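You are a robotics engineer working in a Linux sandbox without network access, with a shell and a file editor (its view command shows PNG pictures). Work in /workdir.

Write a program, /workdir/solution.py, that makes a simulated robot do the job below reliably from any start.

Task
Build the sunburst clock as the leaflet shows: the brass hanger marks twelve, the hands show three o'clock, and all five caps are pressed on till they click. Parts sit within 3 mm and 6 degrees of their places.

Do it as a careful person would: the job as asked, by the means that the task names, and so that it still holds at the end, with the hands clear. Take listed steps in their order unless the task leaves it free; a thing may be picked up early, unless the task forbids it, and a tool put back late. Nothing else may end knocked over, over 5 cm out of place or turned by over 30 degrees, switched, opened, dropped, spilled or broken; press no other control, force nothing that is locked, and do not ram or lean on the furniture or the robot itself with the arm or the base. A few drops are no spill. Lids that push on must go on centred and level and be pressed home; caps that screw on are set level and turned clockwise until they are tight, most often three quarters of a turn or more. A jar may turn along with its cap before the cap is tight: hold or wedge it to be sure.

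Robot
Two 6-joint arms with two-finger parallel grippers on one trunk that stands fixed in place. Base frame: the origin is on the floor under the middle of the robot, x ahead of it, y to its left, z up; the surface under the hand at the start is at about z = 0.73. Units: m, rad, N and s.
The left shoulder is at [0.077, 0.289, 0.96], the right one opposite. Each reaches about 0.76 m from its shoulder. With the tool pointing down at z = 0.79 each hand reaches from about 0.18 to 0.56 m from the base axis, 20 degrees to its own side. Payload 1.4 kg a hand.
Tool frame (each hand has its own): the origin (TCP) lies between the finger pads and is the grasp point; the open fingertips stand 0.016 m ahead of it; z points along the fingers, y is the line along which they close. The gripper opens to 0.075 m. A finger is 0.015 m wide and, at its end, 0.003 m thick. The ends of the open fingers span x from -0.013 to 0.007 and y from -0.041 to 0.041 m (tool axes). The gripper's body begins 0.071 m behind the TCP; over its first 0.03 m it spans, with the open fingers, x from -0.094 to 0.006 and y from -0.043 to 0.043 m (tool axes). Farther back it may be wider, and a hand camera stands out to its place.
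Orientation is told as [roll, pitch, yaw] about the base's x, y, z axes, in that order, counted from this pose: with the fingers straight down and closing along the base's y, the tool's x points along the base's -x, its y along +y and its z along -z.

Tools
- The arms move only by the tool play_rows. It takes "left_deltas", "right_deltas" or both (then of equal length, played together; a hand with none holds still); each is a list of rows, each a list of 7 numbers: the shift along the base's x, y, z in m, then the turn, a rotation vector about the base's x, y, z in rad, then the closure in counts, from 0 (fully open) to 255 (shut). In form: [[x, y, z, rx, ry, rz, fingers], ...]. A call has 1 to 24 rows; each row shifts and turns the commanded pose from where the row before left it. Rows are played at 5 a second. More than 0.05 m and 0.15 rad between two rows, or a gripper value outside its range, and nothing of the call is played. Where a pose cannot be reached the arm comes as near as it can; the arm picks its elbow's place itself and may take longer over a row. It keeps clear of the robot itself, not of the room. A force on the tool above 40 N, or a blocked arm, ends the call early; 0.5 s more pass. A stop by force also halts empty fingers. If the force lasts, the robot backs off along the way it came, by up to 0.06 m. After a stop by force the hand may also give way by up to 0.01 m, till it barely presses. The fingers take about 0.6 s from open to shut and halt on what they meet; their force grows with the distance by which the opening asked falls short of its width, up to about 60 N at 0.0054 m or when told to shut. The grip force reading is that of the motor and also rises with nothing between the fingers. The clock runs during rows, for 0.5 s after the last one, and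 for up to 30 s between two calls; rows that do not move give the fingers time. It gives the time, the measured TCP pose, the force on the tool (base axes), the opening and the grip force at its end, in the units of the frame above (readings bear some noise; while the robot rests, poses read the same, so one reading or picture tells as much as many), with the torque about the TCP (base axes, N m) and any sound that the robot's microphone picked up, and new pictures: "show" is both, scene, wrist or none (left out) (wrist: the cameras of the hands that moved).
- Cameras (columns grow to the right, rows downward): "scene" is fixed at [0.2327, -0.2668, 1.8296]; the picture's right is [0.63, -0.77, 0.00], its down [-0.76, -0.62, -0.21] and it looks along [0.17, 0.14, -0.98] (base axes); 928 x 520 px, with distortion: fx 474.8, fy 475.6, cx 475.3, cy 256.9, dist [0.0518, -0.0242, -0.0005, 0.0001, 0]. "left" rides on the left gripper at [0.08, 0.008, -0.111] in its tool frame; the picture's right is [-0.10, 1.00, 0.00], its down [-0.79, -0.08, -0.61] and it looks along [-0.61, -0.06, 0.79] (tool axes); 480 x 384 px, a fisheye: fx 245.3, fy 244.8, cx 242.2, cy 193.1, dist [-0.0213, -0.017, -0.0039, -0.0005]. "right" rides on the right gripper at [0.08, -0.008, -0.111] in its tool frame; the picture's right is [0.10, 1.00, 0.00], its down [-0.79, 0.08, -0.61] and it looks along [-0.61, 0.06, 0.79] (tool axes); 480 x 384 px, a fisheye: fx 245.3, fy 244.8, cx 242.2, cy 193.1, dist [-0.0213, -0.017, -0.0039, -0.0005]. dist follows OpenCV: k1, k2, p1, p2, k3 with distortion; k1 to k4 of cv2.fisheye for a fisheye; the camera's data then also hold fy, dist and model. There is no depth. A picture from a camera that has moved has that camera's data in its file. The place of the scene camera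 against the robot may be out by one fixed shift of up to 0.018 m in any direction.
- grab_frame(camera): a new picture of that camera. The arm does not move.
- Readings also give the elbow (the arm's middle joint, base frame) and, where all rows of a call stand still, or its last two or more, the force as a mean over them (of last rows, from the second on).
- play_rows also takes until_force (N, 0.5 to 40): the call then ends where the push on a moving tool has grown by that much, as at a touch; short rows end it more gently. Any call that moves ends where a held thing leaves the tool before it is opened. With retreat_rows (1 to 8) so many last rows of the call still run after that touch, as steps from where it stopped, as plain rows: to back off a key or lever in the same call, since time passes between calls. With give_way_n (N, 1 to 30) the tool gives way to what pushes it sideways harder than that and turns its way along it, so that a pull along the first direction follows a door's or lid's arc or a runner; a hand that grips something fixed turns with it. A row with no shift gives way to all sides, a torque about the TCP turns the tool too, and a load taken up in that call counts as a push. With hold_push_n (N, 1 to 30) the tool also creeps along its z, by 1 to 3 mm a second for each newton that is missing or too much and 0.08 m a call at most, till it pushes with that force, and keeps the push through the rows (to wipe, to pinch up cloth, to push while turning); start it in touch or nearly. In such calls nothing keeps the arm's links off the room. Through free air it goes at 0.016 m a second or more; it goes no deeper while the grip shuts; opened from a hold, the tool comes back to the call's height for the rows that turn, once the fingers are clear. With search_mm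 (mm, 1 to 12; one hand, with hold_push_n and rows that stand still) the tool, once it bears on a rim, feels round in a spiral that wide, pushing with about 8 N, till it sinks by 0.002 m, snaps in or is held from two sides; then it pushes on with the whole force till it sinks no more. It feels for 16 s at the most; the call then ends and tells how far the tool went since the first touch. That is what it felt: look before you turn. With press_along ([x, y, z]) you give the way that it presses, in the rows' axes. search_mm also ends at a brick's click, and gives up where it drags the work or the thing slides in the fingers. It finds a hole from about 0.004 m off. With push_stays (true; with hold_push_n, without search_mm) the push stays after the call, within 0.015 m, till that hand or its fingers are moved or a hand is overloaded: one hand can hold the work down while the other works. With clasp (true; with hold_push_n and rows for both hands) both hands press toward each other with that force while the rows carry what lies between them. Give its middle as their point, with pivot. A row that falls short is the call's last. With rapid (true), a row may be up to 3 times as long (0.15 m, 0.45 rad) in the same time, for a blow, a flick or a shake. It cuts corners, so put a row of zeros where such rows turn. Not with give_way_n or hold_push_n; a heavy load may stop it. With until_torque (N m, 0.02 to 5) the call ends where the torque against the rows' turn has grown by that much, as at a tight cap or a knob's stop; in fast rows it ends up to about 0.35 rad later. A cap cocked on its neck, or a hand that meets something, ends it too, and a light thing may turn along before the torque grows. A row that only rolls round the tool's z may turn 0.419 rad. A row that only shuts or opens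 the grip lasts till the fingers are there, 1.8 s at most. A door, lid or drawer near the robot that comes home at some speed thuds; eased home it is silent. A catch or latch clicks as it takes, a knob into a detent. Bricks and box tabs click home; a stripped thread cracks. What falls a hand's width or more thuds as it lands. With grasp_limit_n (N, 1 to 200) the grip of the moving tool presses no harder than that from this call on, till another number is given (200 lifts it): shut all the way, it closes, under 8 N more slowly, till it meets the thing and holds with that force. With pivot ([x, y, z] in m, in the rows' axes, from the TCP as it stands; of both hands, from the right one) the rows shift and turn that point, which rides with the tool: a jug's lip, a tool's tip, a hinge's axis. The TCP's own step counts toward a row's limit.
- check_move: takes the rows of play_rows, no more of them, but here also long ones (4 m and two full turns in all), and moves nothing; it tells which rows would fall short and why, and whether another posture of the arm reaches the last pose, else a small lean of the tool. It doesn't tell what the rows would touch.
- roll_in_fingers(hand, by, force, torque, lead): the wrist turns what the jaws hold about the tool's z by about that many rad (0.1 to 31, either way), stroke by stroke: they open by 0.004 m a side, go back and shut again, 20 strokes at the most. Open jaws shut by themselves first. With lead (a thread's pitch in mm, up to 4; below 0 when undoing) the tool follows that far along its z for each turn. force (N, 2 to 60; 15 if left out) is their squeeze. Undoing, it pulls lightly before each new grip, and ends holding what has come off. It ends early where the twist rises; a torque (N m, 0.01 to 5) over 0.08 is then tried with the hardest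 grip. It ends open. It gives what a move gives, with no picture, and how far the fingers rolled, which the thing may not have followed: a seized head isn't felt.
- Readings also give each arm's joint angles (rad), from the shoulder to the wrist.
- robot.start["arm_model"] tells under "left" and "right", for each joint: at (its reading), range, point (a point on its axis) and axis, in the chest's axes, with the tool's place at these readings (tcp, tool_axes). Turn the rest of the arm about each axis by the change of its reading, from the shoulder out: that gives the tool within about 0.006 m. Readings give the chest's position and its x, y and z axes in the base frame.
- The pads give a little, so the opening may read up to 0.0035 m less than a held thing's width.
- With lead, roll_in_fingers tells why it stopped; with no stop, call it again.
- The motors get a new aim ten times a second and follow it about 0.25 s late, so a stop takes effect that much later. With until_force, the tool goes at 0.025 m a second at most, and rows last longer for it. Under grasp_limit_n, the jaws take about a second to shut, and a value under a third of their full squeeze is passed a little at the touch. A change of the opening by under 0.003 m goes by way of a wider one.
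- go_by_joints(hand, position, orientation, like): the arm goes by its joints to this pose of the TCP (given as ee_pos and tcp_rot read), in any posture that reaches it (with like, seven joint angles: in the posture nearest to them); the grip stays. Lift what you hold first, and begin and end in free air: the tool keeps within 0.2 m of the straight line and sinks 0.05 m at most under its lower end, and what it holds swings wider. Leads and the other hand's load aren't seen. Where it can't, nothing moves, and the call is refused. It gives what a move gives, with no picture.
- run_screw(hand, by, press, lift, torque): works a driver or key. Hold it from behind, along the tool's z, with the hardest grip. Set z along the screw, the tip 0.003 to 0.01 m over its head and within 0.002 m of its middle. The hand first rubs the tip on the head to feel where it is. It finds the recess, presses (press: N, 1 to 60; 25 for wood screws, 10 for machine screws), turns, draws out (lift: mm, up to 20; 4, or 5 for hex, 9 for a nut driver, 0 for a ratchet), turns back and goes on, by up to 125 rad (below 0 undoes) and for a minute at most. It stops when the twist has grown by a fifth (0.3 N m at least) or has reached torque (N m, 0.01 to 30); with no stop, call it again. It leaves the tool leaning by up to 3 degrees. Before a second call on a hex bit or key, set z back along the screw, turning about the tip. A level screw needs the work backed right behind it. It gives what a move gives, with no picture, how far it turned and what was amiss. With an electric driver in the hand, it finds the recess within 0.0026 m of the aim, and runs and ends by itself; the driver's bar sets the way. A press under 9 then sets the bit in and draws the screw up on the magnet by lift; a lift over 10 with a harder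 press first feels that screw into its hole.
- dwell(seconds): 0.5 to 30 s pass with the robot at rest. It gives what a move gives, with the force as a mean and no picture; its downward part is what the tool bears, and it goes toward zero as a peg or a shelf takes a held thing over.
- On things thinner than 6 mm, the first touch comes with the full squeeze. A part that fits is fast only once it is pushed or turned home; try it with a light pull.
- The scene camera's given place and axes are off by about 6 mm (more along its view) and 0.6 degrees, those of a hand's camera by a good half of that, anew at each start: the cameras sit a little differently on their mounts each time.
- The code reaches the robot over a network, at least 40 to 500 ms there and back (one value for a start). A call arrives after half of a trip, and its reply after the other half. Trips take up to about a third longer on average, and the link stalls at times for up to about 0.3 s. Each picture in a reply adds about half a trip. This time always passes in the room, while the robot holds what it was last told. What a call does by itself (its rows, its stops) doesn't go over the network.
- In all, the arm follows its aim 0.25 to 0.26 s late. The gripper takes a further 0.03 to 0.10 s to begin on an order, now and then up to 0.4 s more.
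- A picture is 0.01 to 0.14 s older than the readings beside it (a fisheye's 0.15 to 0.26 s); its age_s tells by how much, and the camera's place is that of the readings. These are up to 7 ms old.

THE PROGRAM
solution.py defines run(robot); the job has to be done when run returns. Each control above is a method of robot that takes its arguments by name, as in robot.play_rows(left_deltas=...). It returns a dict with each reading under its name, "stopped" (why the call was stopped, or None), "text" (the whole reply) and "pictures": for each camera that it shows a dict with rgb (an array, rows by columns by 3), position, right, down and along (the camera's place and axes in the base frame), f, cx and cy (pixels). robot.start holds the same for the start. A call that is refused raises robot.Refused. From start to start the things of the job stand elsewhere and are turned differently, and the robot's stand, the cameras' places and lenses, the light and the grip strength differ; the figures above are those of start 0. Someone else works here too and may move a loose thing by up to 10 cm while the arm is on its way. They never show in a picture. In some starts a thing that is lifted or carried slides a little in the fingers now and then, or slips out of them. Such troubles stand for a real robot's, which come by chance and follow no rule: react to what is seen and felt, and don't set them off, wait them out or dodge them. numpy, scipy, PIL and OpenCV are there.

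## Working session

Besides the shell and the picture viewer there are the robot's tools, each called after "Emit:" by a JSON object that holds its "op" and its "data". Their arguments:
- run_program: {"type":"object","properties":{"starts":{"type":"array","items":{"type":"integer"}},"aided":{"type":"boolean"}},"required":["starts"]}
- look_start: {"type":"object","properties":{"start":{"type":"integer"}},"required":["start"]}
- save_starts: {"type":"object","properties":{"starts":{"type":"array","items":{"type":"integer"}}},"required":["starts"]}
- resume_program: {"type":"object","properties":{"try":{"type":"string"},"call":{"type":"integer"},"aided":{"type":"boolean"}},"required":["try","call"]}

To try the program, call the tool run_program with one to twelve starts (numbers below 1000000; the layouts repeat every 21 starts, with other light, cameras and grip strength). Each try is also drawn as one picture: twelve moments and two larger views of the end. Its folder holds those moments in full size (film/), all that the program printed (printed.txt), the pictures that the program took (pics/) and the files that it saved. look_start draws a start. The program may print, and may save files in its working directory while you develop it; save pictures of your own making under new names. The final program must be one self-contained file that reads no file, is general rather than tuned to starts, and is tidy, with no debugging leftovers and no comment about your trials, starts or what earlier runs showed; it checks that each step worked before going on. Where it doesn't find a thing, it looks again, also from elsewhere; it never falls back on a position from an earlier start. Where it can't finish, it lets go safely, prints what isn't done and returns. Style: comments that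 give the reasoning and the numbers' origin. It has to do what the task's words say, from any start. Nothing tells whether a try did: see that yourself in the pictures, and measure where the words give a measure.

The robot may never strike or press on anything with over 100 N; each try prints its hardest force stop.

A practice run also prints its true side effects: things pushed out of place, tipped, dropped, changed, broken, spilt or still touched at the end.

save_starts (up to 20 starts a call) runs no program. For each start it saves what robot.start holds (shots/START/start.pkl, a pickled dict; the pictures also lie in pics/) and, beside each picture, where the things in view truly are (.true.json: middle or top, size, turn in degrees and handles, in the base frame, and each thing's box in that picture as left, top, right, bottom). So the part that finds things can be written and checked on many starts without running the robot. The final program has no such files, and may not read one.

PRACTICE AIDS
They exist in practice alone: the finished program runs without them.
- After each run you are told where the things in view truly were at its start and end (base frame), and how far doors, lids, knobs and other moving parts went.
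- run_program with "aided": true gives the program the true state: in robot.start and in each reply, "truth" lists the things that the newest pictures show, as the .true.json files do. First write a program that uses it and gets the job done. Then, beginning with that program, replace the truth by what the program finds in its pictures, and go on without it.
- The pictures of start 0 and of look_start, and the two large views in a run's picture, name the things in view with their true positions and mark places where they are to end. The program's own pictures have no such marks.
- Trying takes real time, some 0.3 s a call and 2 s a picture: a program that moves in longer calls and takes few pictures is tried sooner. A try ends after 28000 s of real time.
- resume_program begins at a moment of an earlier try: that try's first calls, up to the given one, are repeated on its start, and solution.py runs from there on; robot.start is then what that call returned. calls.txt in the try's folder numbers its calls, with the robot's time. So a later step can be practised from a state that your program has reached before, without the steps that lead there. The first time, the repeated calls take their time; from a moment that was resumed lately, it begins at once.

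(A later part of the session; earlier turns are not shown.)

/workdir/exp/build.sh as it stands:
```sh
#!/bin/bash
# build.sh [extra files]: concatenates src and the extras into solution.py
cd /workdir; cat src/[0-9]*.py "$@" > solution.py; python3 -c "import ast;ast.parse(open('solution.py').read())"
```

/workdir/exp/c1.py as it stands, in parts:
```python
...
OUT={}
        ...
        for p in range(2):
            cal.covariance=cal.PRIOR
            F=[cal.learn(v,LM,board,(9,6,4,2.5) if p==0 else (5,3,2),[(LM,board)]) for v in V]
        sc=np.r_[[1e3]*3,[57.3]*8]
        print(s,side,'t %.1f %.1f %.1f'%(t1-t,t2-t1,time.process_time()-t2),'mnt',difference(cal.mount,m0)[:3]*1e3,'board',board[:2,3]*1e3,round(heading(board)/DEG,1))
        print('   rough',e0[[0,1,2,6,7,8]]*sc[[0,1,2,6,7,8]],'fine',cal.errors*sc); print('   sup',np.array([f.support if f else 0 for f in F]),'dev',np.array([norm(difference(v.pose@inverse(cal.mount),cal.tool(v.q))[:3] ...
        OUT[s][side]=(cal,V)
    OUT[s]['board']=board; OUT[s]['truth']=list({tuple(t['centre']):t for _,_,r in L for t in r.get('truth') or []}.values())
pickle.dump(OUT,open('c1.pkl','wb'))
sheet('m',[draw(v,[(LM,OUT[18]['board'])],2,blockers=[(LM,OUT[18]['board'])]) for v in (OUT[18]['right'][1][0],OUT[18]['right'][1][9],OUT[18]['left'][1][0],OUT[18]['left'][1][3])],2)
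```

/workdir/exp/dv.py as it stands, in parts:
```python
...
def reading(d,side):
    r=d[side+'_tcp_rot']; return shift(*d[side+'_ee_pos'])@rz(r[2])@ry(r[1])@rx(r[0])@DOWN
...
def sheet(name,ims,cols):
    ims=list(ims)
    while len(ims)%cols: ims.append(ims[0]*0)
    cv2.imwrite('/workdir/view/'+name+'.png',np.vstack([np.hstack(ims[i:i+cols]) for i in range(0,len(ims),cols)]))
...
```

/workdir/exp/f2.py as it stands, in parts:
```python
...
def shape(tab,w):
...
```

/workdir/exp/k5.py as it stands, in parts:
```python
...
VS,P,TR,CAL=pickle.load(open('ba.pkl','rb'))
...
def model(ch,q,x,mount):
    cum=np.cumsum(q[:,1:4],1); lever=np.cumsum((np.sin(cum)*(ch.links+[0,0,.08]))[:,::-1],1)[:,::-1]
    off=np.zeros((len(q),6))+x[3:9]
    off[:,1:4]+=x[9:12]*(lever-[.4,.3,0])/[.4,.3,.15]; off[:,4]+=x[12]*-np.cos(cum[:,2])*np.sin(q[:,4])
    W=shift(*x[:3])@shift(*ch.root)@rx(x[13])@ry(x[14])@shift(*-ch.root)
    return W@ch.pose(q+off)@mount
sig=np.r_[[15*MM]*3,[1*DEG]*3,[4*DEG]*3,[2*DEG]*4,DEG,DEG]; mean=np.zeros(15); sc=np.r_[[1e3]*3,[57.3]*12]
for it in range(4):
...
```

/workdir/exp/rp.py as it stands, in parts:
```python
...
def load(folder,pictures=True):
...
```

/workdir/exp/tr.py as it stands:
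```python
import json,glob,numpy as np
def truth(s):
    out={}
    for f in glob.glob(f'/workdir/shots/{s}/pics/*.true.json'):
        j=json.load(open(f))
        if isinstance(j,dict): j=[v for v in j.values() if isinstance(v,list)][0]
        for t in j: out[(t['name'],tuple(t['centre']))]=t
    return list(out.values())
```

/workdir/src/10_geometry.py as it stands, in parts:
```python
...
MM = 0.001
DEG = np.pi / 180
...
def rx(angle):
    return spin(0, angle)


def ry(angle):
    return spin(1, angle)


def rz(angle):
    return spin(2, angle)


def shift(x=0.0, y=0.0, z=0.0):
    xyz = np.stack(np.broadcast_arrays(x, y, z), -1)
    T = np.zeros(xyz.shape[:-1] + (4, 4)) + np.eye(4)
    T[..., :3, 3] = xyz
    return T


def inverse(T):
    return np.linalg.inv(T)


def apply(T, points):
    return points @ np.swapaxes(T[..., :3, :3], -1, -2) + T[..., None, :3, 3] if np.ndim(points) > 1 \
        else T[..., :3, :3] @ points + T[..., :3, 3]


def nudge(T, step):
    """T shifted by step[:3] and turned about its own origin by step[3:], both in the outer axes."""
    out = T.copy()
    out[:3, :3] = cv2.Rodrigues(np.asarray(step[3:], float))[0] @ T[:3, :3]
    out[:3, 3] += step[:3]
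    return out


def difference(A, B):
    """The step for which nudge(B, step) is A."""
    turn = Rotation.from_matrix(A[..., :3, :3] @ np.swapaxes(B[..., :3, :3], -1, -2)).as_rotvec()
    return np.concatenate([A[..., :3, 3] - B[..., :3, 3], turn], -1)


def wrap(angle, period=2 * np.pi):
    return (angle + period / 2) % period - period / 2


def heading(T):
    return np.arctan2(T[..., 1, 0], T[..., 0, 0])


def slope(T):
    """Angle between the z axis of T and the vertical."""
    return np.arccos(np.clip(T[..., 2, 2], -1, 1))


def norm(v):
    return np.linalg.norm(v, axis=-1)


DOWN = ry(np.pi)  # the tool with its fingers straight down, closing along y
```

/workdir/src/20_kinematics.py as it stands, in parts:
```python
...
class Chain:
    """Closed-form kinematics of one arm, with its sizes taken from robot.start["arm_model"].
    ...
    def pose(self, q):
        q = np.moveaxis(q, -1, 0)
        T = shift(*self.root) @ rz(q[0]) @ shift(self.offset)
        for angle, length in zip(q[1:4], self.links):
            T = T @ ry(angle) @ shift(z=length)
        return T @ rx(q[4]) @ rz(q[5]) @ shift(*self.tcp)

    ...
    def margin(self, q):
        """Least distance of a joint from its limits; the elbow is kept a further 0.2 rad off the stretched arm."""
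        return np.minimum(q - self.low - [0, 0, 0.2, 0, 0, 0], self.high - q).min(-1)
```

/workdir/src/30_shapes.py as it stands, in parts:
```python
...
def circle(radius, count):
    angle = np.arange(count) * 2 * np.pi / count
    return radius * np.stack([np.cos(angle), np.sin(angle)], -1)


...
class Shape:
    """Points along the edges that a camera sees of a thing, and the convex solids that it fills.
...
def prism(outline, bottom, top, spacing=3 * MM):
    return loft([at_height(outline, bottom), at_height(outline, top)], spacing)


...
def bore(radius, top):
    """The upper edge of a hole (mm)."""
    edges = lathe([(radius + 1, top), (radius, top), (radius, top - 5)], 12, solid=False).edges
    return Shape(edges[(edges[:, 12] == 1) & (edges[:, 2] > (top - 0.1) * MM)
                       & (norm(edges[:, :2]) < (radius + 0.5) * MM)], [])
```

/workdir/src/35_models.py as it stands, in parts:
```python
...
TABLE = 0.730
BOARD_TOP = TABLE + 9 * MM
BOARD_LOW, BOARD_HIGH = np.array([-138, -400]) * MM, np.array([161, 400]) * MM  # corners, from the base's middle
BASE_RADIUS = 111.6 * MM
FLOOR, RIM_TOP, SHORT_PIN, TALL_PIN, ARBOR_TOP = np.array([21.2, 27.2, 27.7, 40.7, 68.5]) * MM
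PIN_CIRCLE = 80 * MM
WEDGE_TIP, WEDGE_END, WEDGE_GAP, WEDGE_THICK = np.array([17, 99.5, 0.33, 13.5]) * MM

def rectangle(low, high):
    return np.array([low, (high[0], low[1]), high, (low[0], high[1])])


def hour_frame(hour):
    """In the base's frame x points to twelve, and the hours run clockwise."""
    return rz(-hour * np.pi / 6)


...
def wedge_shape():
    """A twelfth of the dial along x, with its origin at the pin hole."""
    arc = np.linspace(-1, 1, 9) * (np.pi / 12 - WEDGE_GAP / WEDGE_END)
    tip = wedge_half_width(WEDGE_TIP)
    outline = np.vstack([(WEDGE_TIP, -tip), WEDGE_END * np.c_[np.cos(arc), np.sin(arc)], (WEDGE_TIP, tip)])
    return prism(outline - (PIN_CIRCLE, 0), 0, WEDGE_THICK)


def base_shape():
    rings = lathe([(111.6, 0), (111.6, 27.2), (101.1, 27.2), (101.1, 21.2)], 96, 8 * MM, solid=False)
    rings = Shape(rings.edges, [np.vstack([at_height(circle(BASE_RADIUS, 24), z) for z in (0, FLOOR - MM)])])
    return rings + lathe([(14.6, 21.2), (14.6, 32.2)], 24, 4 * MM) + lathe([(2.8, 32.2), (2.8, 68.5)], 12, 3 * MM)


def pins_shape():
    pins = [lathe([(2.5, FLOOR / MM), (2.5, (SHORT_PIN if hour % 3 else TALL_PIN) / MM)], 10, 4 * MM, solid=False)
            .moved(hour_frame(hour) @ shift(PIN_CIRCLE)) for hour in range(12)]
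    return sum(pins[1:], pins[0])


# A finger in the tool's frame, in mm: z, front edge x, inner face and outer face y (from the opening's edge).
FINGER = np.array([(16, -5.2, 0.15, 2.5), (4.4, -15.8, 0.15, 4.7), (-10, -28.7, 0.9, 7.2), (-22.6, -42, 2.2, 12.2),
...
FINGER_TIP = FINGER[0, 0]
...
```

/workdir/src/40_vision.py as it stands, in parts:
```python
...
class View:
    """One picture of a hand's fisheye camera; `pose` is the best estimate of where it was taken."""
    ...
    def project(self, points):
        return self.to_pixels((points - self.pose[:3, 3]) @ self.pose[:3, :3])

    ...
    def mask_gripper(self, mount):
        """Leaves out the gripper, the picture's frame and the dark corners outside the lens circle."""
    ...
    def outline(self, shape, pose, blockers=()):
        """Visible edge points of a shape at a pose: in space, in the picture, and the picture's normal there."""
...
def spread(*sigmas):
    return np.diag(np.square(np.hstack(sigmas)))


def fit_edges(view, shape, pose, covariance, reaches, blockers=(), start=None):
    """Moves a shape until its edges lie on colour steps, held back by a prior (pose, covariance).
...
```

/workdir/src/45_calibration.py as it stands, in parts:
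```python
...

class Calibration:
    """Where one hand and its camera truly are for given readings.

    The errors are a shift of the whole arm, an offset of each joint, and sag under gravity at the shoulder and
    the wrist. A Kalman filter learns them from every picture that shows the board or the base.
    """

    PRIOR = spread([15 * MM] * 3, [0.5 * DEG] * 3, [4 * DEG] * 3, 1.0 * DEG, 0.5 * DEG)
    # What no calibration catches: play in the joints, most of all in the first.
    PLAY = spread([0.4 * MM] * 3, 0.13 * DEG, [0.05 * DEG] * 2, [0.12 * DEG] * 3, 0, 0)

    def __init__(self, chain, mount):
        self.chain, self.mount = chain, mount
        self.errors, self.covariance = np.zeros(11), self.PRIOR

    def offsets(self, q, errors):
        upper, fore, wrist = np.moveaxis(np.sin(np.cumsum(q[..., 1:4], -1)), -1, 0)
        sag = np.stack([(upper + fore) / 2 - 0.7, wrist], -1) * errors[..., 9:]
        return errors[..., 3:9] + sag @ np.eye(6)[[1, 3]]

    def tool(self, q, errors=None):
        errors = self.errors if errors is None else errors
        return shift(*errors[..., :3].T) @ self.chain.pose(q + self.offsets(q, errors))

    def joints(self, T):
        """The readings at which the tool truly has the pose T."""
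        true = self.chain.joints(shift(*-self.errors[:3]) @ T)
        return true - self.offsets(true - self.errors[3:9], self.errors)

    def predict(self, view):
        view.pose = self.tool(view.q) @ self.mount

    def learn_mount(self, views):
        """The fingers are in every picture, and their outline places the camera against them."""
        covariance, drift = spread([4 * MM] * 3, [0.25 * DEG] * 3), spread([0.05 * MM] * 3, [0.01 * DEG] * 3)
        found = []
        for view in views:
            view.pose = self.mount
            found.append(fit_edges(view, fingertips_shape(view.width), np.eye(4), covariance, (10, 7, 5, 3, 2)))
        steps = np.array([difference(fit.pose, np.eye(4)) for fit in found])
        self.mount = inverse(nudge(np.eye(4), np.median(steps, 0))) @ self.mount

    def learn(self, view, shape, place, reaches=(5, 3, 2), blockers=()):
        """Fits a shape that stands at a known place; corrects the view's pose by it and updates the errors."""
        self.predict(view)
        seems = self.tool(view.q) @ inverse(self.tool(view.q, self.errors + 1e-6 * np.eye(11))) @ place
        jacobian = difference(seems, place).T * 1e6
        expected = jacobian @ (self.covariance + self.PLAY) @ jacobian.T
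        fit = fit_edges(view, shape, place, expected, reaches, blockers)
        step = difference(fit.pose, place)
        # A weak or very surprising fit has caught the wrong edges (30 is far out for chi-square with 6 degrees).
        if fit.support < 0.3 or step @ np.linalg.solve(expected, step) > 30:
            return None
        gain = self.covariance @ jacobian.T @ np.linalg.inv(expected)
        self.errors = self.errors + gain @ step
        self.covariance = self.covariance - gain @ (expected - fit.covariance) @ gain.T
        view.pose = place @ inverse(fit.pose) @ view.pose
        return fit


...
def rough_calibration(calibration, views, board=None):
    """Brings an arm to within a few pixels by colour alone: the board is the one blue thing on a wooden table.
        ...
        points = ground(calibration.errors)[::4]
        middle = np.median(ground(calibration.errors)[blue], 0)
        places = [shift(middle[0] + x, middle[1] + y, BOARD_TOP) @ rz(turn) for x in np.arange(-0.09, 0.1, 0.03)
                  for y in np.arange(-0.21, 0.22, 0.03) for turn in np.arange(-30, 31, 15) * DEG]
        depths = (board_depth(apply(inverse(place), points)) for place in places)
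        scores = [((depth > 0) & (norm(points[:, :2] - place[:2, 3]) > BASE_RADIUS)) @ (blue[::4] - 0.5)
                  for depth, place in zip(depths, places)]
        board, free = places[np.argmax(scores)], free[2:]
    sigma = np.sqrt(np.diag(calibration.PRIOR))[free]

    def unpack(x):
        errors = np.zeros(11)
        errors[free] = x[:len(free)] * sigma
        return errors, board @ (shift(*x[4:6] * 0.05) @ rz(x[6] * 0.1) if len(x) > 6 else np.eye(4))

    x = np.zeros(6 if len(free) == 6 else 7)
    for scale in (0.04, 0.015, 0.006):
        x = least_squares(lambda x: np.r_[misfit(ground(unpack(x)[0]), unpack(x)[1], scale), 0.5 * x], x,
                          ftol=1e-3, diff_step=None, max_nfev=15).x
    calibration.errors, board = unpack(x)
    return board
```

```bash
cd /workdir/exp && cat >> k5.py <<'E'
print()
for k,x in zip(K,X):
    st=rp.load(f'/workdir/runs/007_start{k[0]}',False)[0][2]; cal=CAL[k]; T0=reading(st,k[1]); q=cal.chain.joints(T0)[None]
    print(k,(T0[:3,3]*1e3).round(0),(difference(model(cal.chain,q,x,np.eye(4))[0],T0)*np.r_[[1e3]*3,[57.3]*3]).round(1))
print(cal.chain.__dict__)
E
OMP_NUM_THREADS=1 python3 k5.py | tail -24
```

```text
(18, 'right') [20.  -2.3 -3.4  0.8 -0.2  0.6  4.2  1.5  2.4  0.2  1.1  0.9 -2.2  0.3 -0.3]
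(18, 'left') [ 9.5 -1.8 -5.3 -0.3 -0.   0.3  2.5 -1.3 -1.3  0.4  1.5  0.8 -1.5  0.  -1. ]
(19, 'right') [ 5.8  6.7 -2.3  1.4 -0.3  0.6  1.1  5.2 -1.2  0.1  1.5  0.4 -2.4 -0.  -0.4]
(19, 'left') [-4.7  1.4 -0.1  0.6  0.5  0.4 -1.2  2.   0.5  0.2  1.5  0.6 -1.5  0.  -1.1]

(2, 'right') [ 274. -445.  959.] [ 1.7  9.4 -0.5  1.5  3.9  2.7]
(2, 'left') [331. 213. 988.] [-1.3 -4.3  1.6 -0.9 -3.4  1.1]
(4, 'right') [ 271. -453.  983.] [ 0.6  1.  -0.8  1.  -2.  -3.7]
(4, 'left') [ 304.  141. 1026.] [ 0.8  9.2 -0.7  3.6  2.3  1.8]
(5, 'right') [ 266. -459.  961.] [-2.1 -5.7 -0.3 -1.4 -2.7 -1.3]
(5, 'left') [ 298.  150. 1018.] [-0.8 -6.8  0.7 -1.4 -3.1  1.1]
(7, 'right') [ 266. -456. 1004.] [-2.9 -7.9  0.4 -2.9 -2.   0.5]
(7, 'left') [349. 182. 963.] [-1.5 -1.2  0.5 -1.  -0.4  3.4]
(10, 'right') [ 259. -472.  961.] [ 0.3 -2.2 -0.5  0.2 -2.6 -0.8]
(10, 'left') [314. 106. 962.] [-0.8 -6.4  0.5 -0.6 -3.7  0.6]
(12, 'right') [ 269. -455. 1020.] [ 5.  14.7 -0.4  4.3  5.2 -0.4]
(12, 'left') [304. 134. 991.] [-1.9  1.6  0.1 -0.2  0.4  0.8]
(16, 'right') [ 259. -464. 1020.] [-1.7  0.5  0.2 -1.4  0.4  1.8]
(16, 'left') [319.  96. 963.] [-2.7 -4.4  3.  -3.7  0.1  0.7]
(18, 'right') [ 218. -513.  962.] [ 6.3 12.6 -0.6  2.3  3.9 -1.5]
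(18, 'left') [ 266.   68. 1017.] [ 2.   6.  -0.5  2.6 -0.2  1. ]
(19, 'right') [ 253. -473.  960.] [-3.2  1.7  3.2 -3.6  3.5  2.7]
(19, 'left') [311. 117. 963.] [-2.1 -2.8  1.8 -2.  -0.6  0.1]
{'root': array([0.06, 0.3 , 0.96]), 'offset': np.float64(0.019981241202688092), 'links': array([0.26, 0.25, 0.07]), 'tcp': array([ 0.04, -0.  ,  0.17]), 'low': array([-2.  , -1.54,  0.  , -1.3 , -1.54, -2.06]), 'high': array([2.  , 2.06, 2.81, 1.78, 1.54, 2.06])}
```

```bash
cd /workdir/exp && sed -i '/^for k,x in zip(K,X): print(k,(x\*sc)/,$d' k5.py && cat >> k5.py <<'E'
for az in (0,10,20):
  for r in (.25,.35):
    for z in (.8,.95):
      D=[]
      for k,x in zip(K,X):
        ch=CAL[k].chain; T0=shift(*ch.root[:2])@rz(az*DEG*(1 if k[1]=='right' else -1))@shift(r,0,z)@DOWN
        D.append(difference(model(ch,ch.joints(T0)[None],x,np.eye(4))[0],T0)[:3]*1e3)
      print(az,r,z,np.mean(D,0),np.std(D,0))
E
OMP_NUM_THREADS=1 python3 k5.py | tail -12
```

```text
0 0.25 0.8 [ 3.31 -0.65  2.11] [0.78 1.04 0.71]
0 0.25 0.95 [ 0.03 -0.82  0.84] [0.57 1.09 0.62]
0 0.35 0.8 [ 2.37 -0.38  2.78] [0.63 0.48 0.79]
0 0.35 0.95 [ 0.19 -0.54  1.95] [0.56 0.45 0.71]
10 0.25 0.8 [ 3.25 -1.08  2.04] [1.   2.73 0.67]
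10 0.25 0.95 [-0.   -1.33  0.76] [0.89 2.69 0.59]
10 0.35 0.8 [ 2.31 -0.78  2.67] [0.84 2.38 0.71]
10 0.35 0.95 [ 0.14 -1.05  1.84] [0.79 2.29 0.64]
20 0.25 0.8 [ 3.23 -1.44  1.86] [1.65 4.76 0.66]
20 0.25 0.95 [ 0.03 -1.77  0.58] [1.64 4.68 0.59]
20 0.35 0.8 [ 2.32 -1.14  2.42] [1.42 4.49 0.68]
20 0.35 0.95 [ 0.15 -1.5   1.59] [1.42 4.37 0.6 ]
```

```bash
cd /workdir && python3 - <<'E'
import re
p='src/45_calibration.py'; s=open(p).read()
a=s.index('class Calibration'); b=s.index('    def predict(self, view)')
s=s[:a]+'''class Calibration:
    """Where one hand and its camera truly are for given readings.

    The errors are a shift of the whole arm (3), an offset of each joint (6), the sag under gravity of joints two
    to five (4) and the lean of the trunk (2). A Kalman filter learns them from pictures of the board and the base.
    """

    # The readings are 2 to 6 degrees off, nearly all of it in the wrist; the usual sag was measured on the arm.
    USUAL = np.r_[0, 0, 0, 0, 0, 0.7, 0, 0, 0, 0.2, 1.45, 0.55, -1.8, 0, -0.7] * DEG
    SIGMA = np.r_[[8 * MM] * 3, np.array([0.7, 0.5, 0.4, 4, 3, 3, 0.4, 0.3, 0.3, 0.5, 0.15, 0.5]) * DEG]
    # What no calibration catches: play in the joints, most of all in the first.
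    PLAY = spread([0.5 * MM] * 3, 0.13 * DEG, [0.05 * DEG] * 2, [0.15 * DEG] * 3, [0] * 6)

    def __init__(self, chain, mount):
        self.chain, self.mount = chain, mount
        # With the tool straight ahead the fingertips are only millimetres off, whatever the offsets are.
        ahead = chain.joints(shift(*chain.root + (0.35, 0, 0)) @ DOWN)
        basis = np.eye(15)
        basis[:3, 3:] = -difference(self.tool(ahead, 1e-6 * basis[3:]), chain.pose(ahead))[:, :3].T * 1e6
        self.usual, self.basis = basis @ self.USUAL, basis * self.SIGMA
        self.errors, self.covariance = self.usual, self.basis @ self.basis.T

    def offsets(self, q, errors):
        """Each joint sags by its lever to the gripper's weight, counted from the lever of a middling posture."""
        pitches = np.cumsum(q[..., 1:4], -1)
        levers = np.cumsum((np.sin(pitches) * (self.chain.links + (0, 0, 0.08)))[..., ::-1], -1)[..., ::-1]
        loads = np.concatenate([levers / (0.4, 0.3, 0.15) - (1, 1, 0), -np.cos(pitches[..., 2:]) * np.sin(q[..., 4:5])], -1)
        return errors[..., 3:9] + (loads * errors[..., 9:13]) @ np.eye(6)[1:5]

    def footing(self, errors):
        return shift(*(errors[..., :3] + self.chain.root).T) @ rx(errors[..., 13]) @ ry(errors[..., 14]) \\
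            @ shift(*-self.chain.root)

    def tool(self, q, errors=None):
        errors = self.errors if errors is None else errors
        return self.footing(errors) @ self.chain.pose(q + self.offsets(q, errors))

    def joints(self, T):
        """The readings at which the tool truly has the pose T."""
        q = true = self.chain.joints(inverse(self.footing(self.errors)) @ T)
        for _ in range(3):
            q = true - self.offsets(q, self.errors)
        return q

'''+s[b:]
s=s.replace('1e-6 * np.eye(11)','1e-6 * np.eye(15)')
s=s.replace('''    sigma = np.sqrt(np.diag(calibration.PRIOR))[free]

    def unpack(x):
        errors = np.zeros(11)
        errors[free] = x[:len(free)] * sigma
        return errors, board @ (shift(*x[4:6] * 0.05) @ rz(x[6] * 0.1) if len(x) > 6 else np.eye(4))
''','''
    def unpack(x):
        errors = calibration.usual + calibration.basis[:, free] @ x[:len(free)]
        return errors, board @ (shift(*x[4:6] * 0.05) @ rz(x[6] * 0.1) if len(x) > 6 else np.eye(4))
''')
open(p,'w').write(s)
p='src/35_models.py'; s=open(p).read()
s=s.replace("np.array([-138, -400]) * MM, np.array([161, 400]) * MM","np.array([-137.7, -399.5]) * MM, np.array([160.8, 399.5]) * MM")
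s=s.replace("BASE_RADIUS = 111.6","BASE_RADIUS = 111.7").replace("[21.2, 27.2, 27.7, 40.7, 68.5]","[21.0, 26.8, 27.3, 40.3, 68.4]").replace("[17, 99.5, 0.33, 13.5]","[16.6, 99.6, 0.33, 13.05]")
s=s.replace("[(111.6, 0), (111.6, 27.2), (101.1, 27.2), (101.1, 21.2)]","[(111.7, 0), (111.7, 26.8), (101.1, 26.8), (101.1, 21)]").replace("[(14.6, 21.2), (14.6, 32.2)]","[(14.7, 21), (14.7, 32.2)]").replace("[(2.8, 32.2), (2.8, 68.5)]","[(2.7, 32.2), (2.7, 68.4)]")
s=s.replace('''# A finger in''','''def board_shape():
    edges = prism(rectangle(BOARD_LOW, BOARD_HIGH), TABLE - BOARD_TOP, 0, 10 * MM).edges
    return Shape(edges[edges[:, 2] > -MM], [])


# A finger in''')
open(p,'w').write(s)
p='exp/c1.py'; s=open(p).read()
s=s.replace("cal.covariance=cal.PRIOR","cal.covariance=cal.basis@cal.basis.T").replace("[57.3]*8","[57.3]*12").replace("pickle.dump(OUT","#pickle.dump(OUT").replace("sheet('m'","#sheet('m'")
s=s.replace("print('   rough',e0[[0,1,2,6,7,8]]*sc[[0,1,2,6,7,8]],'fine',cal.errors*sc); ","print('   rough',(e0*sc)[6:9],'fine',(cal.errors*sc)[6:9],end='');")
open(p,'w').write(s)
E
exp/build.sh && cd exp && OMP_NUM_THREADS=1 python3 c1.py | cut -c1-230
```

```text
2 right t 0.1 0.4 0.3 mnt [ 3.67  1.1  -1.09] board [ 463.51 -184.65] -0.3
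   rough [ 3.47  0.64 -2.84] fine [ 4.29  1.06 -2.59]   sup [0.71 0.68 0.65 0.76 0.63 0.71 0.64 0.   0.59 0.62 0.69 0.67 0.68] dev [1.2 0.9 1.6 0.8 1.2 1.5 1.1 2.  1.2 1.1 0.5 1.  2.1]
2 left t 0.1 0.2 0.2 mnt [-0.35 -0.77 -3.53] board [ 463.51 -184.65] -0.3
   rough [-3.28  0.03 -0.66] fine [-3.03  0.25 -0.85]   sup [0.47 0.53 0.54 0.61 0.48 0.45 0.51 0.71] dev [1.3 1.1 0.5 1.5 2.4 0.7 0.5 0.7]
4 right t 0.1 0.4 0.3 mnt [-3.51 -0.02  1.19] board [ 460.69 -185.93] -0.0
   rough [-1.1  -1.62  2.91] fine [-0.84 -1.44  3.25]   sup [0.74 0.71 0.67 0.77 0.67 0.71 0.68 0.   0.67 0.7  0.69 0.71 0.68] dev [0.8 0.5 1.  0.5 0.7 0.8 1.3 1.3 0.8 0.7 0.6 1.5 1.4]
4 left t 0.1 0.2 0.2 mnt [ 0.12 -0.91 -2.68] board [ 460.69 -185.93] -0.0
   rough [ 4.6  -1.16 -1.76] fine [ 4.83 -1.16 -2.24]   sup [0.58 0.62 0.63 0.68 0.67 0.64 0.65 0.71] dev [0.8 0.5 0.3 1.6 2.9 0.7 0.4 0.6]
5 right t 0.1 0.4 0.3 mnt [-4.12  0.36 -1.72] board [ 463.4  -185.35] 0.6
   rough [-3.65 -0.51  0.39] fine [-3.11  0.14  1.15]   sup [0.73 0.68 0.68 0.76 0.66 0.68 0.59 0.   0.62 0.62 0.68 0.67 0.71] dev [0.7 0.5 1.1 0.7 1.3 1.4 1.6 1.9 0.9 1.6 0.5 1.2 1.6]
5 left t 0.1 0.2 0.2 mnt [ 5.54  1.45 -2.17] board [ 463.4  -185.35] 0.6
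   rough [-2.14 -0.41 -0.91] fine [-3.47  0.22 -1.08]   sup [0.58 0.63 0.59 0.7  0.59 0.62 0.69 0.62] dev [0.7 0.5 0.7 1.1 2.4 1.  0.4 0.4]
7 right t 0.1 0.5 0.3 mnt [ 1.27 -1.14 -2.04] board [ 465.06 -187.43] -0.6
   rough [-3.93  1.37 -0.44] fine [-3.58  1.81 -0.06]   sup [0.75 0.71 0.68 0.77 0.7  0.73 0.7  0.   0.69 0.7  0.69 0.68 0.69] dev [1.  0.6 1.1 1.3 0.7 1.  1.1 1.2 0.5 1.2 0.4 0.7 1.7]
7 left t 0.1 0.2 0.2 mnt [-6.11 -0.26  2.13] board [ 465.06 -187.43] -0.6
   rough [-0.09  1.11 -2.88] fine [-0.44  1.23 -3.3 ]   sup [0.59 0.65 0.64 0.73 0.63 0.62 0.69 0.71] dev [0.7 0.9 0.4 1.1 2.2 0.4 0.5 0.7]
10 right t 0.1 0.5 0.3 mnt [-2.06  2.88  0.85] board [ 467.24 -284.05] 1.0
   rough [-2.41 -2.38 -0.31] fine [-1.63 -1.6   0.3 ]   sup [0.73 0.68 0.56 0.71 0.63 0.65 0.65 0.42 0.52 0.71 0.67 0.67 0.67] dev [0.9 0.8 1.  0.9 1.3 1.  0.6 0.6 1.1 1.6 0.5 1.2 1.2]
10 left t 0.1 0.2 0.2 mnt [-2.39  0.49  1.82] board [ 467.24 -284.05] 1.0
   rough [-3.   -1.57 -1.17] fine [-2.8  -1.04 -0.73]   sup [0.5  0.54 0.57 0.68 0.63 0.55 0.6  0.65] dev [0.9 0.5 0.7 1.9 2.  1.3 0.4 0.7]
12 right t 0.1 0.5 0.3 mnt [ 0.41  1.64 -0.35] board [ 466.14 -230.78] 0.9
   rough [ 6.02 -2.13 -1.24] fine [ 6.54 -1.03  0.15]   sup [0.72 0.65 0.57 0.73 0.66 0.65 0.6  0.49 0.5  0.57 0.64 0.64 0.63] dev [2.3 0.5 0.6 1.2 1.5 1.3 1.4 2.2 0.8 0.9 0.6 1.5 2.5]
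12 left t 0.1 0.1 0.2 mnt [-4.86  1.73  4.13] board [ 466.14 -230.78] 0.9
   rough [ 1.44 -0.09 -1.34] fine [ 1.05  1.44 -0.59]   sup [0.42 0.45 0.5  0.55 0.48 0.46 0.47 0.43] dev [0.7 0.1 0.6 1.4 2.1 0.9 0.4 0.6]
16 right t 0.1 0.4 0.3 mnt [-1.66 -1.97  5.02] board [ 464.85 -186.73] -0.4
   rough [-1.28  1.08 -2.03] fine [-0.1   1.41 -1.59]   sup [0.72 0.7  0.64 0.75 0.67 0.71 0.62 0.   0.54 0.66 0.7  0.7  0.68] dev [1.  1.6 1.  0.7 1.1 1.5 1.5 2.1 1.2 1.1 0.5 1.  1.7]
16 left t 0.1 0.1 0.2 mnt [ 3.87  2.53 -8.35] board [ 464.85 -186.73] -0.4
   rough [-1.11  2.6   0.17] fine [-1.99  3.52  0.17]   sup [0.47 0.55 0.57 0.6  0.58 0.54 0.52 0.47] dev [0.8 0.7 0.4 1.4 2.8 0.9 0.7 0.7]
18 right t 0.1 0.4 0.3 mnt [-2.81  3.34 -0.77] board [ 415.91 -286.88] -0.3
   rough [3.8  0.45 1.48] fine [4.5  1.39 2.34]   sup [0.77 0.67 0.67 0.73 0.68 0.7  0.72 0.61 0.72 0.69 0.69 0.63 0.73] dev [1.  0.7 1.5 0.7 1.2 1.  0.6 1.4 1.4 1.  0.6 0.9 1.9]
18 left t 0.1 0.1 0.2 mnt [-3.13  2.07 -2.11] board [ 415.91 -286.88] -0.3
   rough [ 1.8  -1.28 -0.88] fine [ 2.79 -1.39 -1.47]   sup [0.51 0.45 0.51 0.57 0.43 0.45 0.49 0.45] dev [0.5 0.7 1.2 2.1 1.5 0.8 0.7 1.4]
19 right t 0.1 0.4 0.3 mnt [0.84 0.62 2.55] board [ 466.25 -186.49] -1.7
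   rough [ 0.18  4.95 -1.63] fine [ 0.54  5.18 -1.26]   sup [0.73 0.68 0.65 0.74 0.69 0.68 0.62 0.   0.59 0.67 0.7  0.68 0.66] dev [1.1 0.7 1.5 0.8 1.4 1.5 1.5 2.1 1.5 2.3 0.5 1.  1.1]
19 left t 0.1 0.2 0.2 mnt [-2.19  2.01  3.56] board [ 466.25 -186.49] -1.7
   rough [-0.56  2.08  1.53] fine [-1.39  2.03  0.56]   sup [0.45 0.49 0.54 0.59 0.52 0.42 0.49 0.51] dev [0.6 0.9 0.2 1.1 2.8 1.1 0.5 0.8]
```

```bash
cd /workdir && cat > src/60_arm.py <<'E'


# ---------------------------------------------------------------- moving an arm

FULL_WIDTH = 75 * MM


class Arm:
    """One arm. Poses are true ones, as far as the calibration knows them; `q` are joint angles as read."""

    # A joint only starts once its command leads it by this much, so every move is commanded that much further.
    STICTION = np.array([0.25, 0.8, 0.5, 0.35, 0.3, 0.4]) * DEG

    def __init__(self, robot, side):
        self.robot, self.side = robot, side
        self.chain = Chain(robot.start, side)
        self.take(robot.start)
        picture = robot.start["pictures"][side]
        camera = shift(*picture["position"])
        camera[:3, :3] = Rotation.from_matrix(np.c_[picture["right"], picture["down"], picture["along"]]).as_matrix()
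        self.calibration = Calibration(self.chain, inverse(self.reading) @ camera)
        self.command, self.command_known, self.closure = self.reading, False, 0

    def take(self, reply):
        roll, pitch, yaw = reply[self.side + "_tcp_rot"]
        self.reading = shift(*reply[self.side + "_ee_pos"]) @ rz(yaw) @ ry(pitch) @ rx(roll) @ DOWN
        self.q = self.chain.joints(self.reading)
        self.width = reply[self.side + "_width"]
        self.reply = reply

    @property
    def pose(self):
        return self.calibration.tool(self.q)

    def play(self, rows, **options):
        """Plays steps of the commanded pose with the present closure; False if the robot ended them early."""
        rows = np.c_[np.atleast_2d(rows), np.full(len(np.atleast_2d(rows)), self.closure)]
        for first in range(0, len(rows), 24):
            self.take(self.robot.play_rows(**{self.side + "_deltas": rows[first:first + 24].tolist()}, **options))
            for row in rows[first:first + 24]:
                self.command = nudge(self.command, row[:6])
            if self.reply["stopped"] or "hold_push_n" in options:
                self.command, self.command_known = self.reading, False
            if self.reply["stopped"]:
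                return False
        return True

    def regain_command(self):
        """After a stop the commanded pose is unknown; a move by joints to where the tool is sets it anew."""
        if not self.command_known:
            turn = Rotation.from_matrix((self.reading @ inverse(DOWN))[:3, :3]).as_euler("xyz")
            self.command = self.reading
            self.take(self.robot.go_by_joints(hand=self.side, position=self.reading[:3, 3].tolist(),
                                              orientation=turn.tolist(), like=list(self.reply[self.side + "_joint angles"])))
            self.command_known = True

    def rows_along(self, path, speed):
        """Rows that carry the joints along a dense path, easing in and out, with the lead that stiction needs."""
        poses = self.chain.pose(path)
        steps = difference(poses[1:], poses[:-1])
        # A radian counts as 0.3 m, as in the limits of a row.
        length = np.r_[0, np.cumsum(np.maximum(norm(steps[:, :3]), 0.3 * norm(steps[:, 3:])) + 1e-9)]
        count = int(np.ceil(5 * length[-1] / speed)) + (2 if length[-1] > 4 * MM else 0)
        pace = np.minimum(np.minimum(np.arange(count) + 1, count - np.arange(count)), 3)
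        places = length[-1] * np.cumsum(pace) / pace.sum()
        now, before = (np.stack([np.interp(at, length, joint) for joint in path.T], -1) for at in (places, places - 0.02))
        commands = self.chain.pose(now + self.STICTION * np.clip((now - before) / (0.04 * DEG), -1, 1))
        return difference(commands, np.concatenate([self.command[None], commands[:-1]]))

    def line(self, target, pivot=np.eye(4)):
        """Joint path on which a frame that rides with the tool goes straight to its place at the target."""
        start = self.pose @ pivot
        step = difference(target @ pivot, start)
        return self.calibration.joints(np.array([nudge(start, part * step) for part in np.linspace(0, 1, 25)]) @ inverse(pivot))

    def follow(self, path, speed=0.13, **options):
        rows = self.rows_along(path, speed)
        return self.play(rows if "until_force" in options else np.vstack([rows, np.zeros(6)]), **options)

    def move(self, target, speed=0.08, **options):
        return self.follow(self.line(target), speed, **options)

    def settle(self, target, tolerance, tries=4):
        """Steps on till the tool is within the tolerance (along x, y and z); sticking joints land 1 mm off at random."""
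        for _ in range(tries):
            if (abs(difference(target, self.pose)[:3]) < tolerance).all():
                return True
            self.move(target, 0.03)
        return (abs(difference(target, self.pose)[:3]) < tolerance).all()

    def open(self, width):
        self.closure = round(255 * (1 - min(width / FULL_WIDTH, 1)))
        self.play(np.zeros(6))

    def grip(self, force):
        self.closure = 255
        self.play(np.zeros((2, 6)), grasp_limit_n=force)

    def look(self):
        self.take(self.robot.grab_frame(camera=self.side))
        view = View(self.reply["pictures"][self.side], self.q, self.width)
        view.mask_gripper(self.calibration.mount)
        self.calibration.predict(view)
        return view
E
cat > exp/x0.py <<'E'

# ---- experiment helpers
import os,pickle,sys
np.set_printoptions(precision=1,suppress=True,linewidth=200)
START=int(os.getcwd().split('start')[-1]) if 'start' in os.getcwd() else -1
LOGF=open('log.txt','w') if START>=0 else sys.stdout
def say(*a): print(*a,file=LOGF,flush=True)
SC=np.r_[[1e3]*3,[1/DEG]*3]
def polar(arm,az,r,z,lean,roll,side=0):
    m=1 if arm.side=='right' else -1
    return shift(*arm.chain.root[:2])@rz(m*az*DEG)@shift(r,0,.73+z)@ry(-lean*DEG)@rx(m*side*DEG)@rz(m*roll*DEG)@DOWN
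def swing(arm,T):
    q=arm.calibration.joints(T); assert arm.chain.margin(q)>0,q
    arm.follow(np.linspace(arm.q,q,40))
def up(arm,z=.88):
    T=arm.pose.copy()
    if T[2,3]<z-.005: T[2,3]=z; arm.move(T,.1)
    arm.regain_command()
def goto(arm,T,z=.88):
    up(arm,z); H=T.copy(); H[2,3]=max(z,T[2,3]); swing(arm,H)
    if H[2,3]>T[2,3]: arm.move(T)
LM=board_shape()+base_shape()+pins_shape(); BASE=base_shape()+pins_shape()
WEDGE=wedge_shape(); PAD=WEDGE+bore(3.0,13.05)
def pinch(x,y,z,yaw,lean,side=0,width=0):
    return shift(x,y,z+6.1*MM*abs(np.sin(lean))+(width/2+.002)*abs(np.sin(side)))@rz(yaw)@rx(side)@ry(-lean)@DOWN@shift(-MM,0,-FINGER_TIP)
def setup(robot):
    R,L=Arm(robot,'right'),Arm(robot,'left'); R.regain_command(); L.regain_command()
    swing(L,polar(L,-35,.28,.22,0,0)); V=[]
    for p in [(-30,.30,.17,0,0),(5,.24,.17,-5,0),(-15,.48,.15,25,50),(22,.36,.19,12,0),(25,.40,.17,12,60),(25,.44,.13,10,-50,15)]:
        swing(R,polar(R,*p)); V.append(R.look())
    cal=R.calibration; cal.learn_mount(V)
    for v in V: v.mask_gripper(cal.mount)
    d={10:(0,-.1),12:(0,-.05),18:(-.05,-.1)}.get(START%21,(0,0)); board=shift(.463+d[0],-.19+d[1],BOARD_TOP)
    rough_calibration(cal,V,board)
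    for p in range(2):
        cal.covariance=cal.basis@cal.basis.T; F=[cal.learn(v,LM,board,(9,6,4,2.5) if p==0 else (5,3,2),[(LM,board)]) for v in V]
    say('cal',cal.errors[3:9]/DEG,[f and round(f.support,2) for f in F])
    return R,L,board
def truths():
    import json,glob
    out={}
    for f in glob.glob(f'/workdir/shots/{START%21}/pics/*.true.json'):
        j=json.load(open(f))
        if isinstance(j,dict): j=[v for v in j.values() if isinstance(v,list)][0]
        for t in j: out[(t['name'],tuple(t['centre']))]=t
    return list(out.values())
def wedge_pose(t): return shift(*t['centre'])@rz(t['yaw']*DEG)@shift(22*MM,0,-7*MM)
def near(robot,name,p):
    c=[t for t in robot.truth or [] if name in t['name']]
    return min(c,key=lambda t:norm(np.array(t['centre'])-p)) if c else None
def snap(view,name,items=(),point=None,half=110,sc=3):
    im=cv2.resize(np.ascontiguousarray(view.rgb[:,:,::-1]),None,fx=sc,fy=sc,interpolation=cv2.INTER_CUBIC)
    for sh,T,bl in items:
        for u in view.outline(sh,T,bl)[1]: cv2.circle(im,tuple(np.round(((u+.5)*sc-.5)*8).astype(int).tolist()),6,(0,255,0),-1,cv2.LINE_AA,3)
    u=np.clip((view.project(np.array(point))*sc).astype(int),half*sc,[im.shape[1]-half*sc,im.shape[0]-half*sc]); h=half*sc
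    cv2.imwrite(name+'.png',im[u[1]-h:u[1]+h,u[0]-h:u[0]+h])
E
cat > exp/x1.py <<'E'

def run(robot):
    R,L,board=setup(robot); cal=R.calibration; ok=lambda T:R.chain.margin(cal.joints(T))>.05
    todo=[t for t in truths() if 'wedge' in t['name'] and t['tilt']==0]; placed=[]; n=0
    force=[60,30,15][START%3]
    for kind,hour in [('padauk',6),('maple',7),('padauk',9),('walnut',8),('padauk',3),('maple',4),('walnut',5)]:
        slot=board@hour_frame(hour)@shift(PIN_CIRCLE,0,FLOOR); sh=PAD if kind=='padauk' else WEDGE
        opts=[(abs(l)+(0 if kind in t['name'] else 1000),i,y,l) for i,t in enumerate(todo) if (kind=='padauk')==('padauk' in t['name']) for y in (0,180) for l in (0,8,-8,16,-16,24)
              if all(ok(P@pinch(0,0,.008,y*DEG,l*DEG)) for P in (wedge_pose(t),slot))]
        if not opts: say('no',kind,hour); continue
        _,i,y,l=min(opts); t=todo.pop(i); P=wedge_pose(t); n+=1
        G=pinch((-5 if y==0 else -5)*MM,0,WEDGE_THICK-4.8*MM,y*DEG,l*DEG)
        say(f'--- {n} {t["name"]} -> {hour} yaw {y} lean {l} force {force}')
        R.open(.062); goto(R,shift(z=.04)@P@G); v=R.look(); cal.learn(v,LM,board,blockers=placed+[(LM,board)]); cal.predict(v)
        f=fit_edges(v,sh,P,spread([2*MM]*2,1*MM,[.3*DEG]*2,2*DEG),(7,4,2.5)); say('fit',difference(f.pose,P)*SC,round(f.support,2)); P=f.pose
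        R.move(P@G,.04); say('land',difference(R.pose,P@G)*SC); R.settle(P@G,np.array([2,2,.6])*MM); say('settled',difference(R.pose,P@G)*SC)
        before=R.pose; R.grip(force); say('width',R.width*1e3,'moved',difference(R.pose,before)*SC); H0=inverse(R.pose)@P
        R.move(shift(z=.03)@R.pose,.05)
        def inhand(v,H,tag):
            tool=v.pose@inverse(cal.mount); f=fit_edges(v,sh,tool@H,spread([2*MM]*3,[3*DEG]*3),(7,4,2.5,2)); tt=near(robot,t['name'],(tool@H)[:3,3])
            say(tag,'inhand vs plan',difference(inverse(G)@inverse(f.pose)@tool@G,G)*0 if 0 else difference(G@inverse(tool)@f.pose,np.eye(4))*SC,'sd',np.sqrt(np.diag(f.covariance))*SC,'sup %.2f'%f.support,'w %.1f'%(R.width*1e3),'vs truth',(apply(f.pose,np.array([-.022,0,.007]))-tt['centre'])*1e3,'%.1f tilt %.1f/%.1f'%(wrap(heading(f.pose)-tt['yaw']*DEG)/DEG,slope(f.pose)/DEG,tt['tilt']))
            return inverse(tool)@f.pose
        v=R.look(); H=inhand(v,H0,'lifted'); snap(v,f'{n}a',[(sh,R.pose@H,())],R.pose[:3,3])
        top=(TALL_PIN if kind=='padauk' else SHORT_PIN)-FLOOR
        goto(R,slot@shift(z=.024)@inverse(H),.87); v=R.look(); cal.learn(v,LM,board,blockers=placed+[(LM,board),(sh,R.pose@H)]); cal.predict(v); H=inhand(v,H,'above')
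        def seen(v):
            f=fit_edges(v,BASE,board,spread([1.5*MM]*3,[.3*DEG]*3),(4,2.5,2),placed+[(LM,board),(sh,R.pose@H)]); say('base',difference(f.pose,board)*SC,round(f.support,2)); return f.pose@inverse(board)@slot
        S=seen(v); snap(v,f'{n}b',[(sh,R.pose@H,()),(BASE,S@inverse(slot)@board,[(sh,R.pose@H)])],R.pose[:3,3])
        out=0 if kind=='padauk' else 2*MM
        T=S@shift(out,0,top+.002)@inverse(H); R.move(T,.03); R.settle(T,np.array([.8,.8,1.5])*MM)
        def where(tag):
            v=R.look(); tt=near(robot,t['name'],slot[:3,3]); say(tag,'by arm',difference(inverse(S)@R.pose@H,np.eye(4))*SC,'truth',difference(inverse(slot)@wedge_pose(tt),np.eye(4))[[0,1,2,5]]*SC[[0,1,2,5]],tt['tilt'],'F',np.array(R.reply['right_ft_force']),'t',robot.clock); return v
        where('ready')
        R.play(np.zeros((3,6)),hold_push_n=10,search_mm=5,press_along=[0,0,-1]); say(R.reply['stopped'],'|',R.reply['text'][:420].replace('\n',' '))
        v=where('searched'); H=inhand(v,H,'after'); snap(v,f'{n}c',[],R.pose[:3,3])
        R.open(R.width+.008); where('released'); R.play([[0,0,.01,0,0,0]]*4); v=where('up'); snap(v,f'{n}d',[],slot[:3,3]); placed.append((sh,slot))
    up(R,.9)
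E
exp/build.sh exp/x0.py exp/x1.py exp/rec.py && python3 - <<'E'
import sys; sys.path.insert(0,'/workdir/exp')
from tr import *
for s in range(21):
    T=[t for t in truth(s) if 'wedge' in t['name'] and t['tilt']==0 and np.hypot(t['centre'][0]-.06,t['centre'][1]+.3)<.54]
    print(s,''.join(sorted(t['name'][0] for t in T)),end='; ')
E
```

```text
0 mppwww; 1 pww; 2 mppw; 3 mmpppw; 4 mmmpww; 5 mmpppww; 6 mmpppww; 7 mmmppw; 8 mmpppww; 9 mmmpppwwww; 10 mmppwww; 11 mpwww; 12 mppwww; 13 mpppwwww; 14 mmpppwww; 15 mmppww; 16 pppwww; 17 mmmppww; 18 mmmppwww; 19 mmppp; 20 mmpppww; 
```

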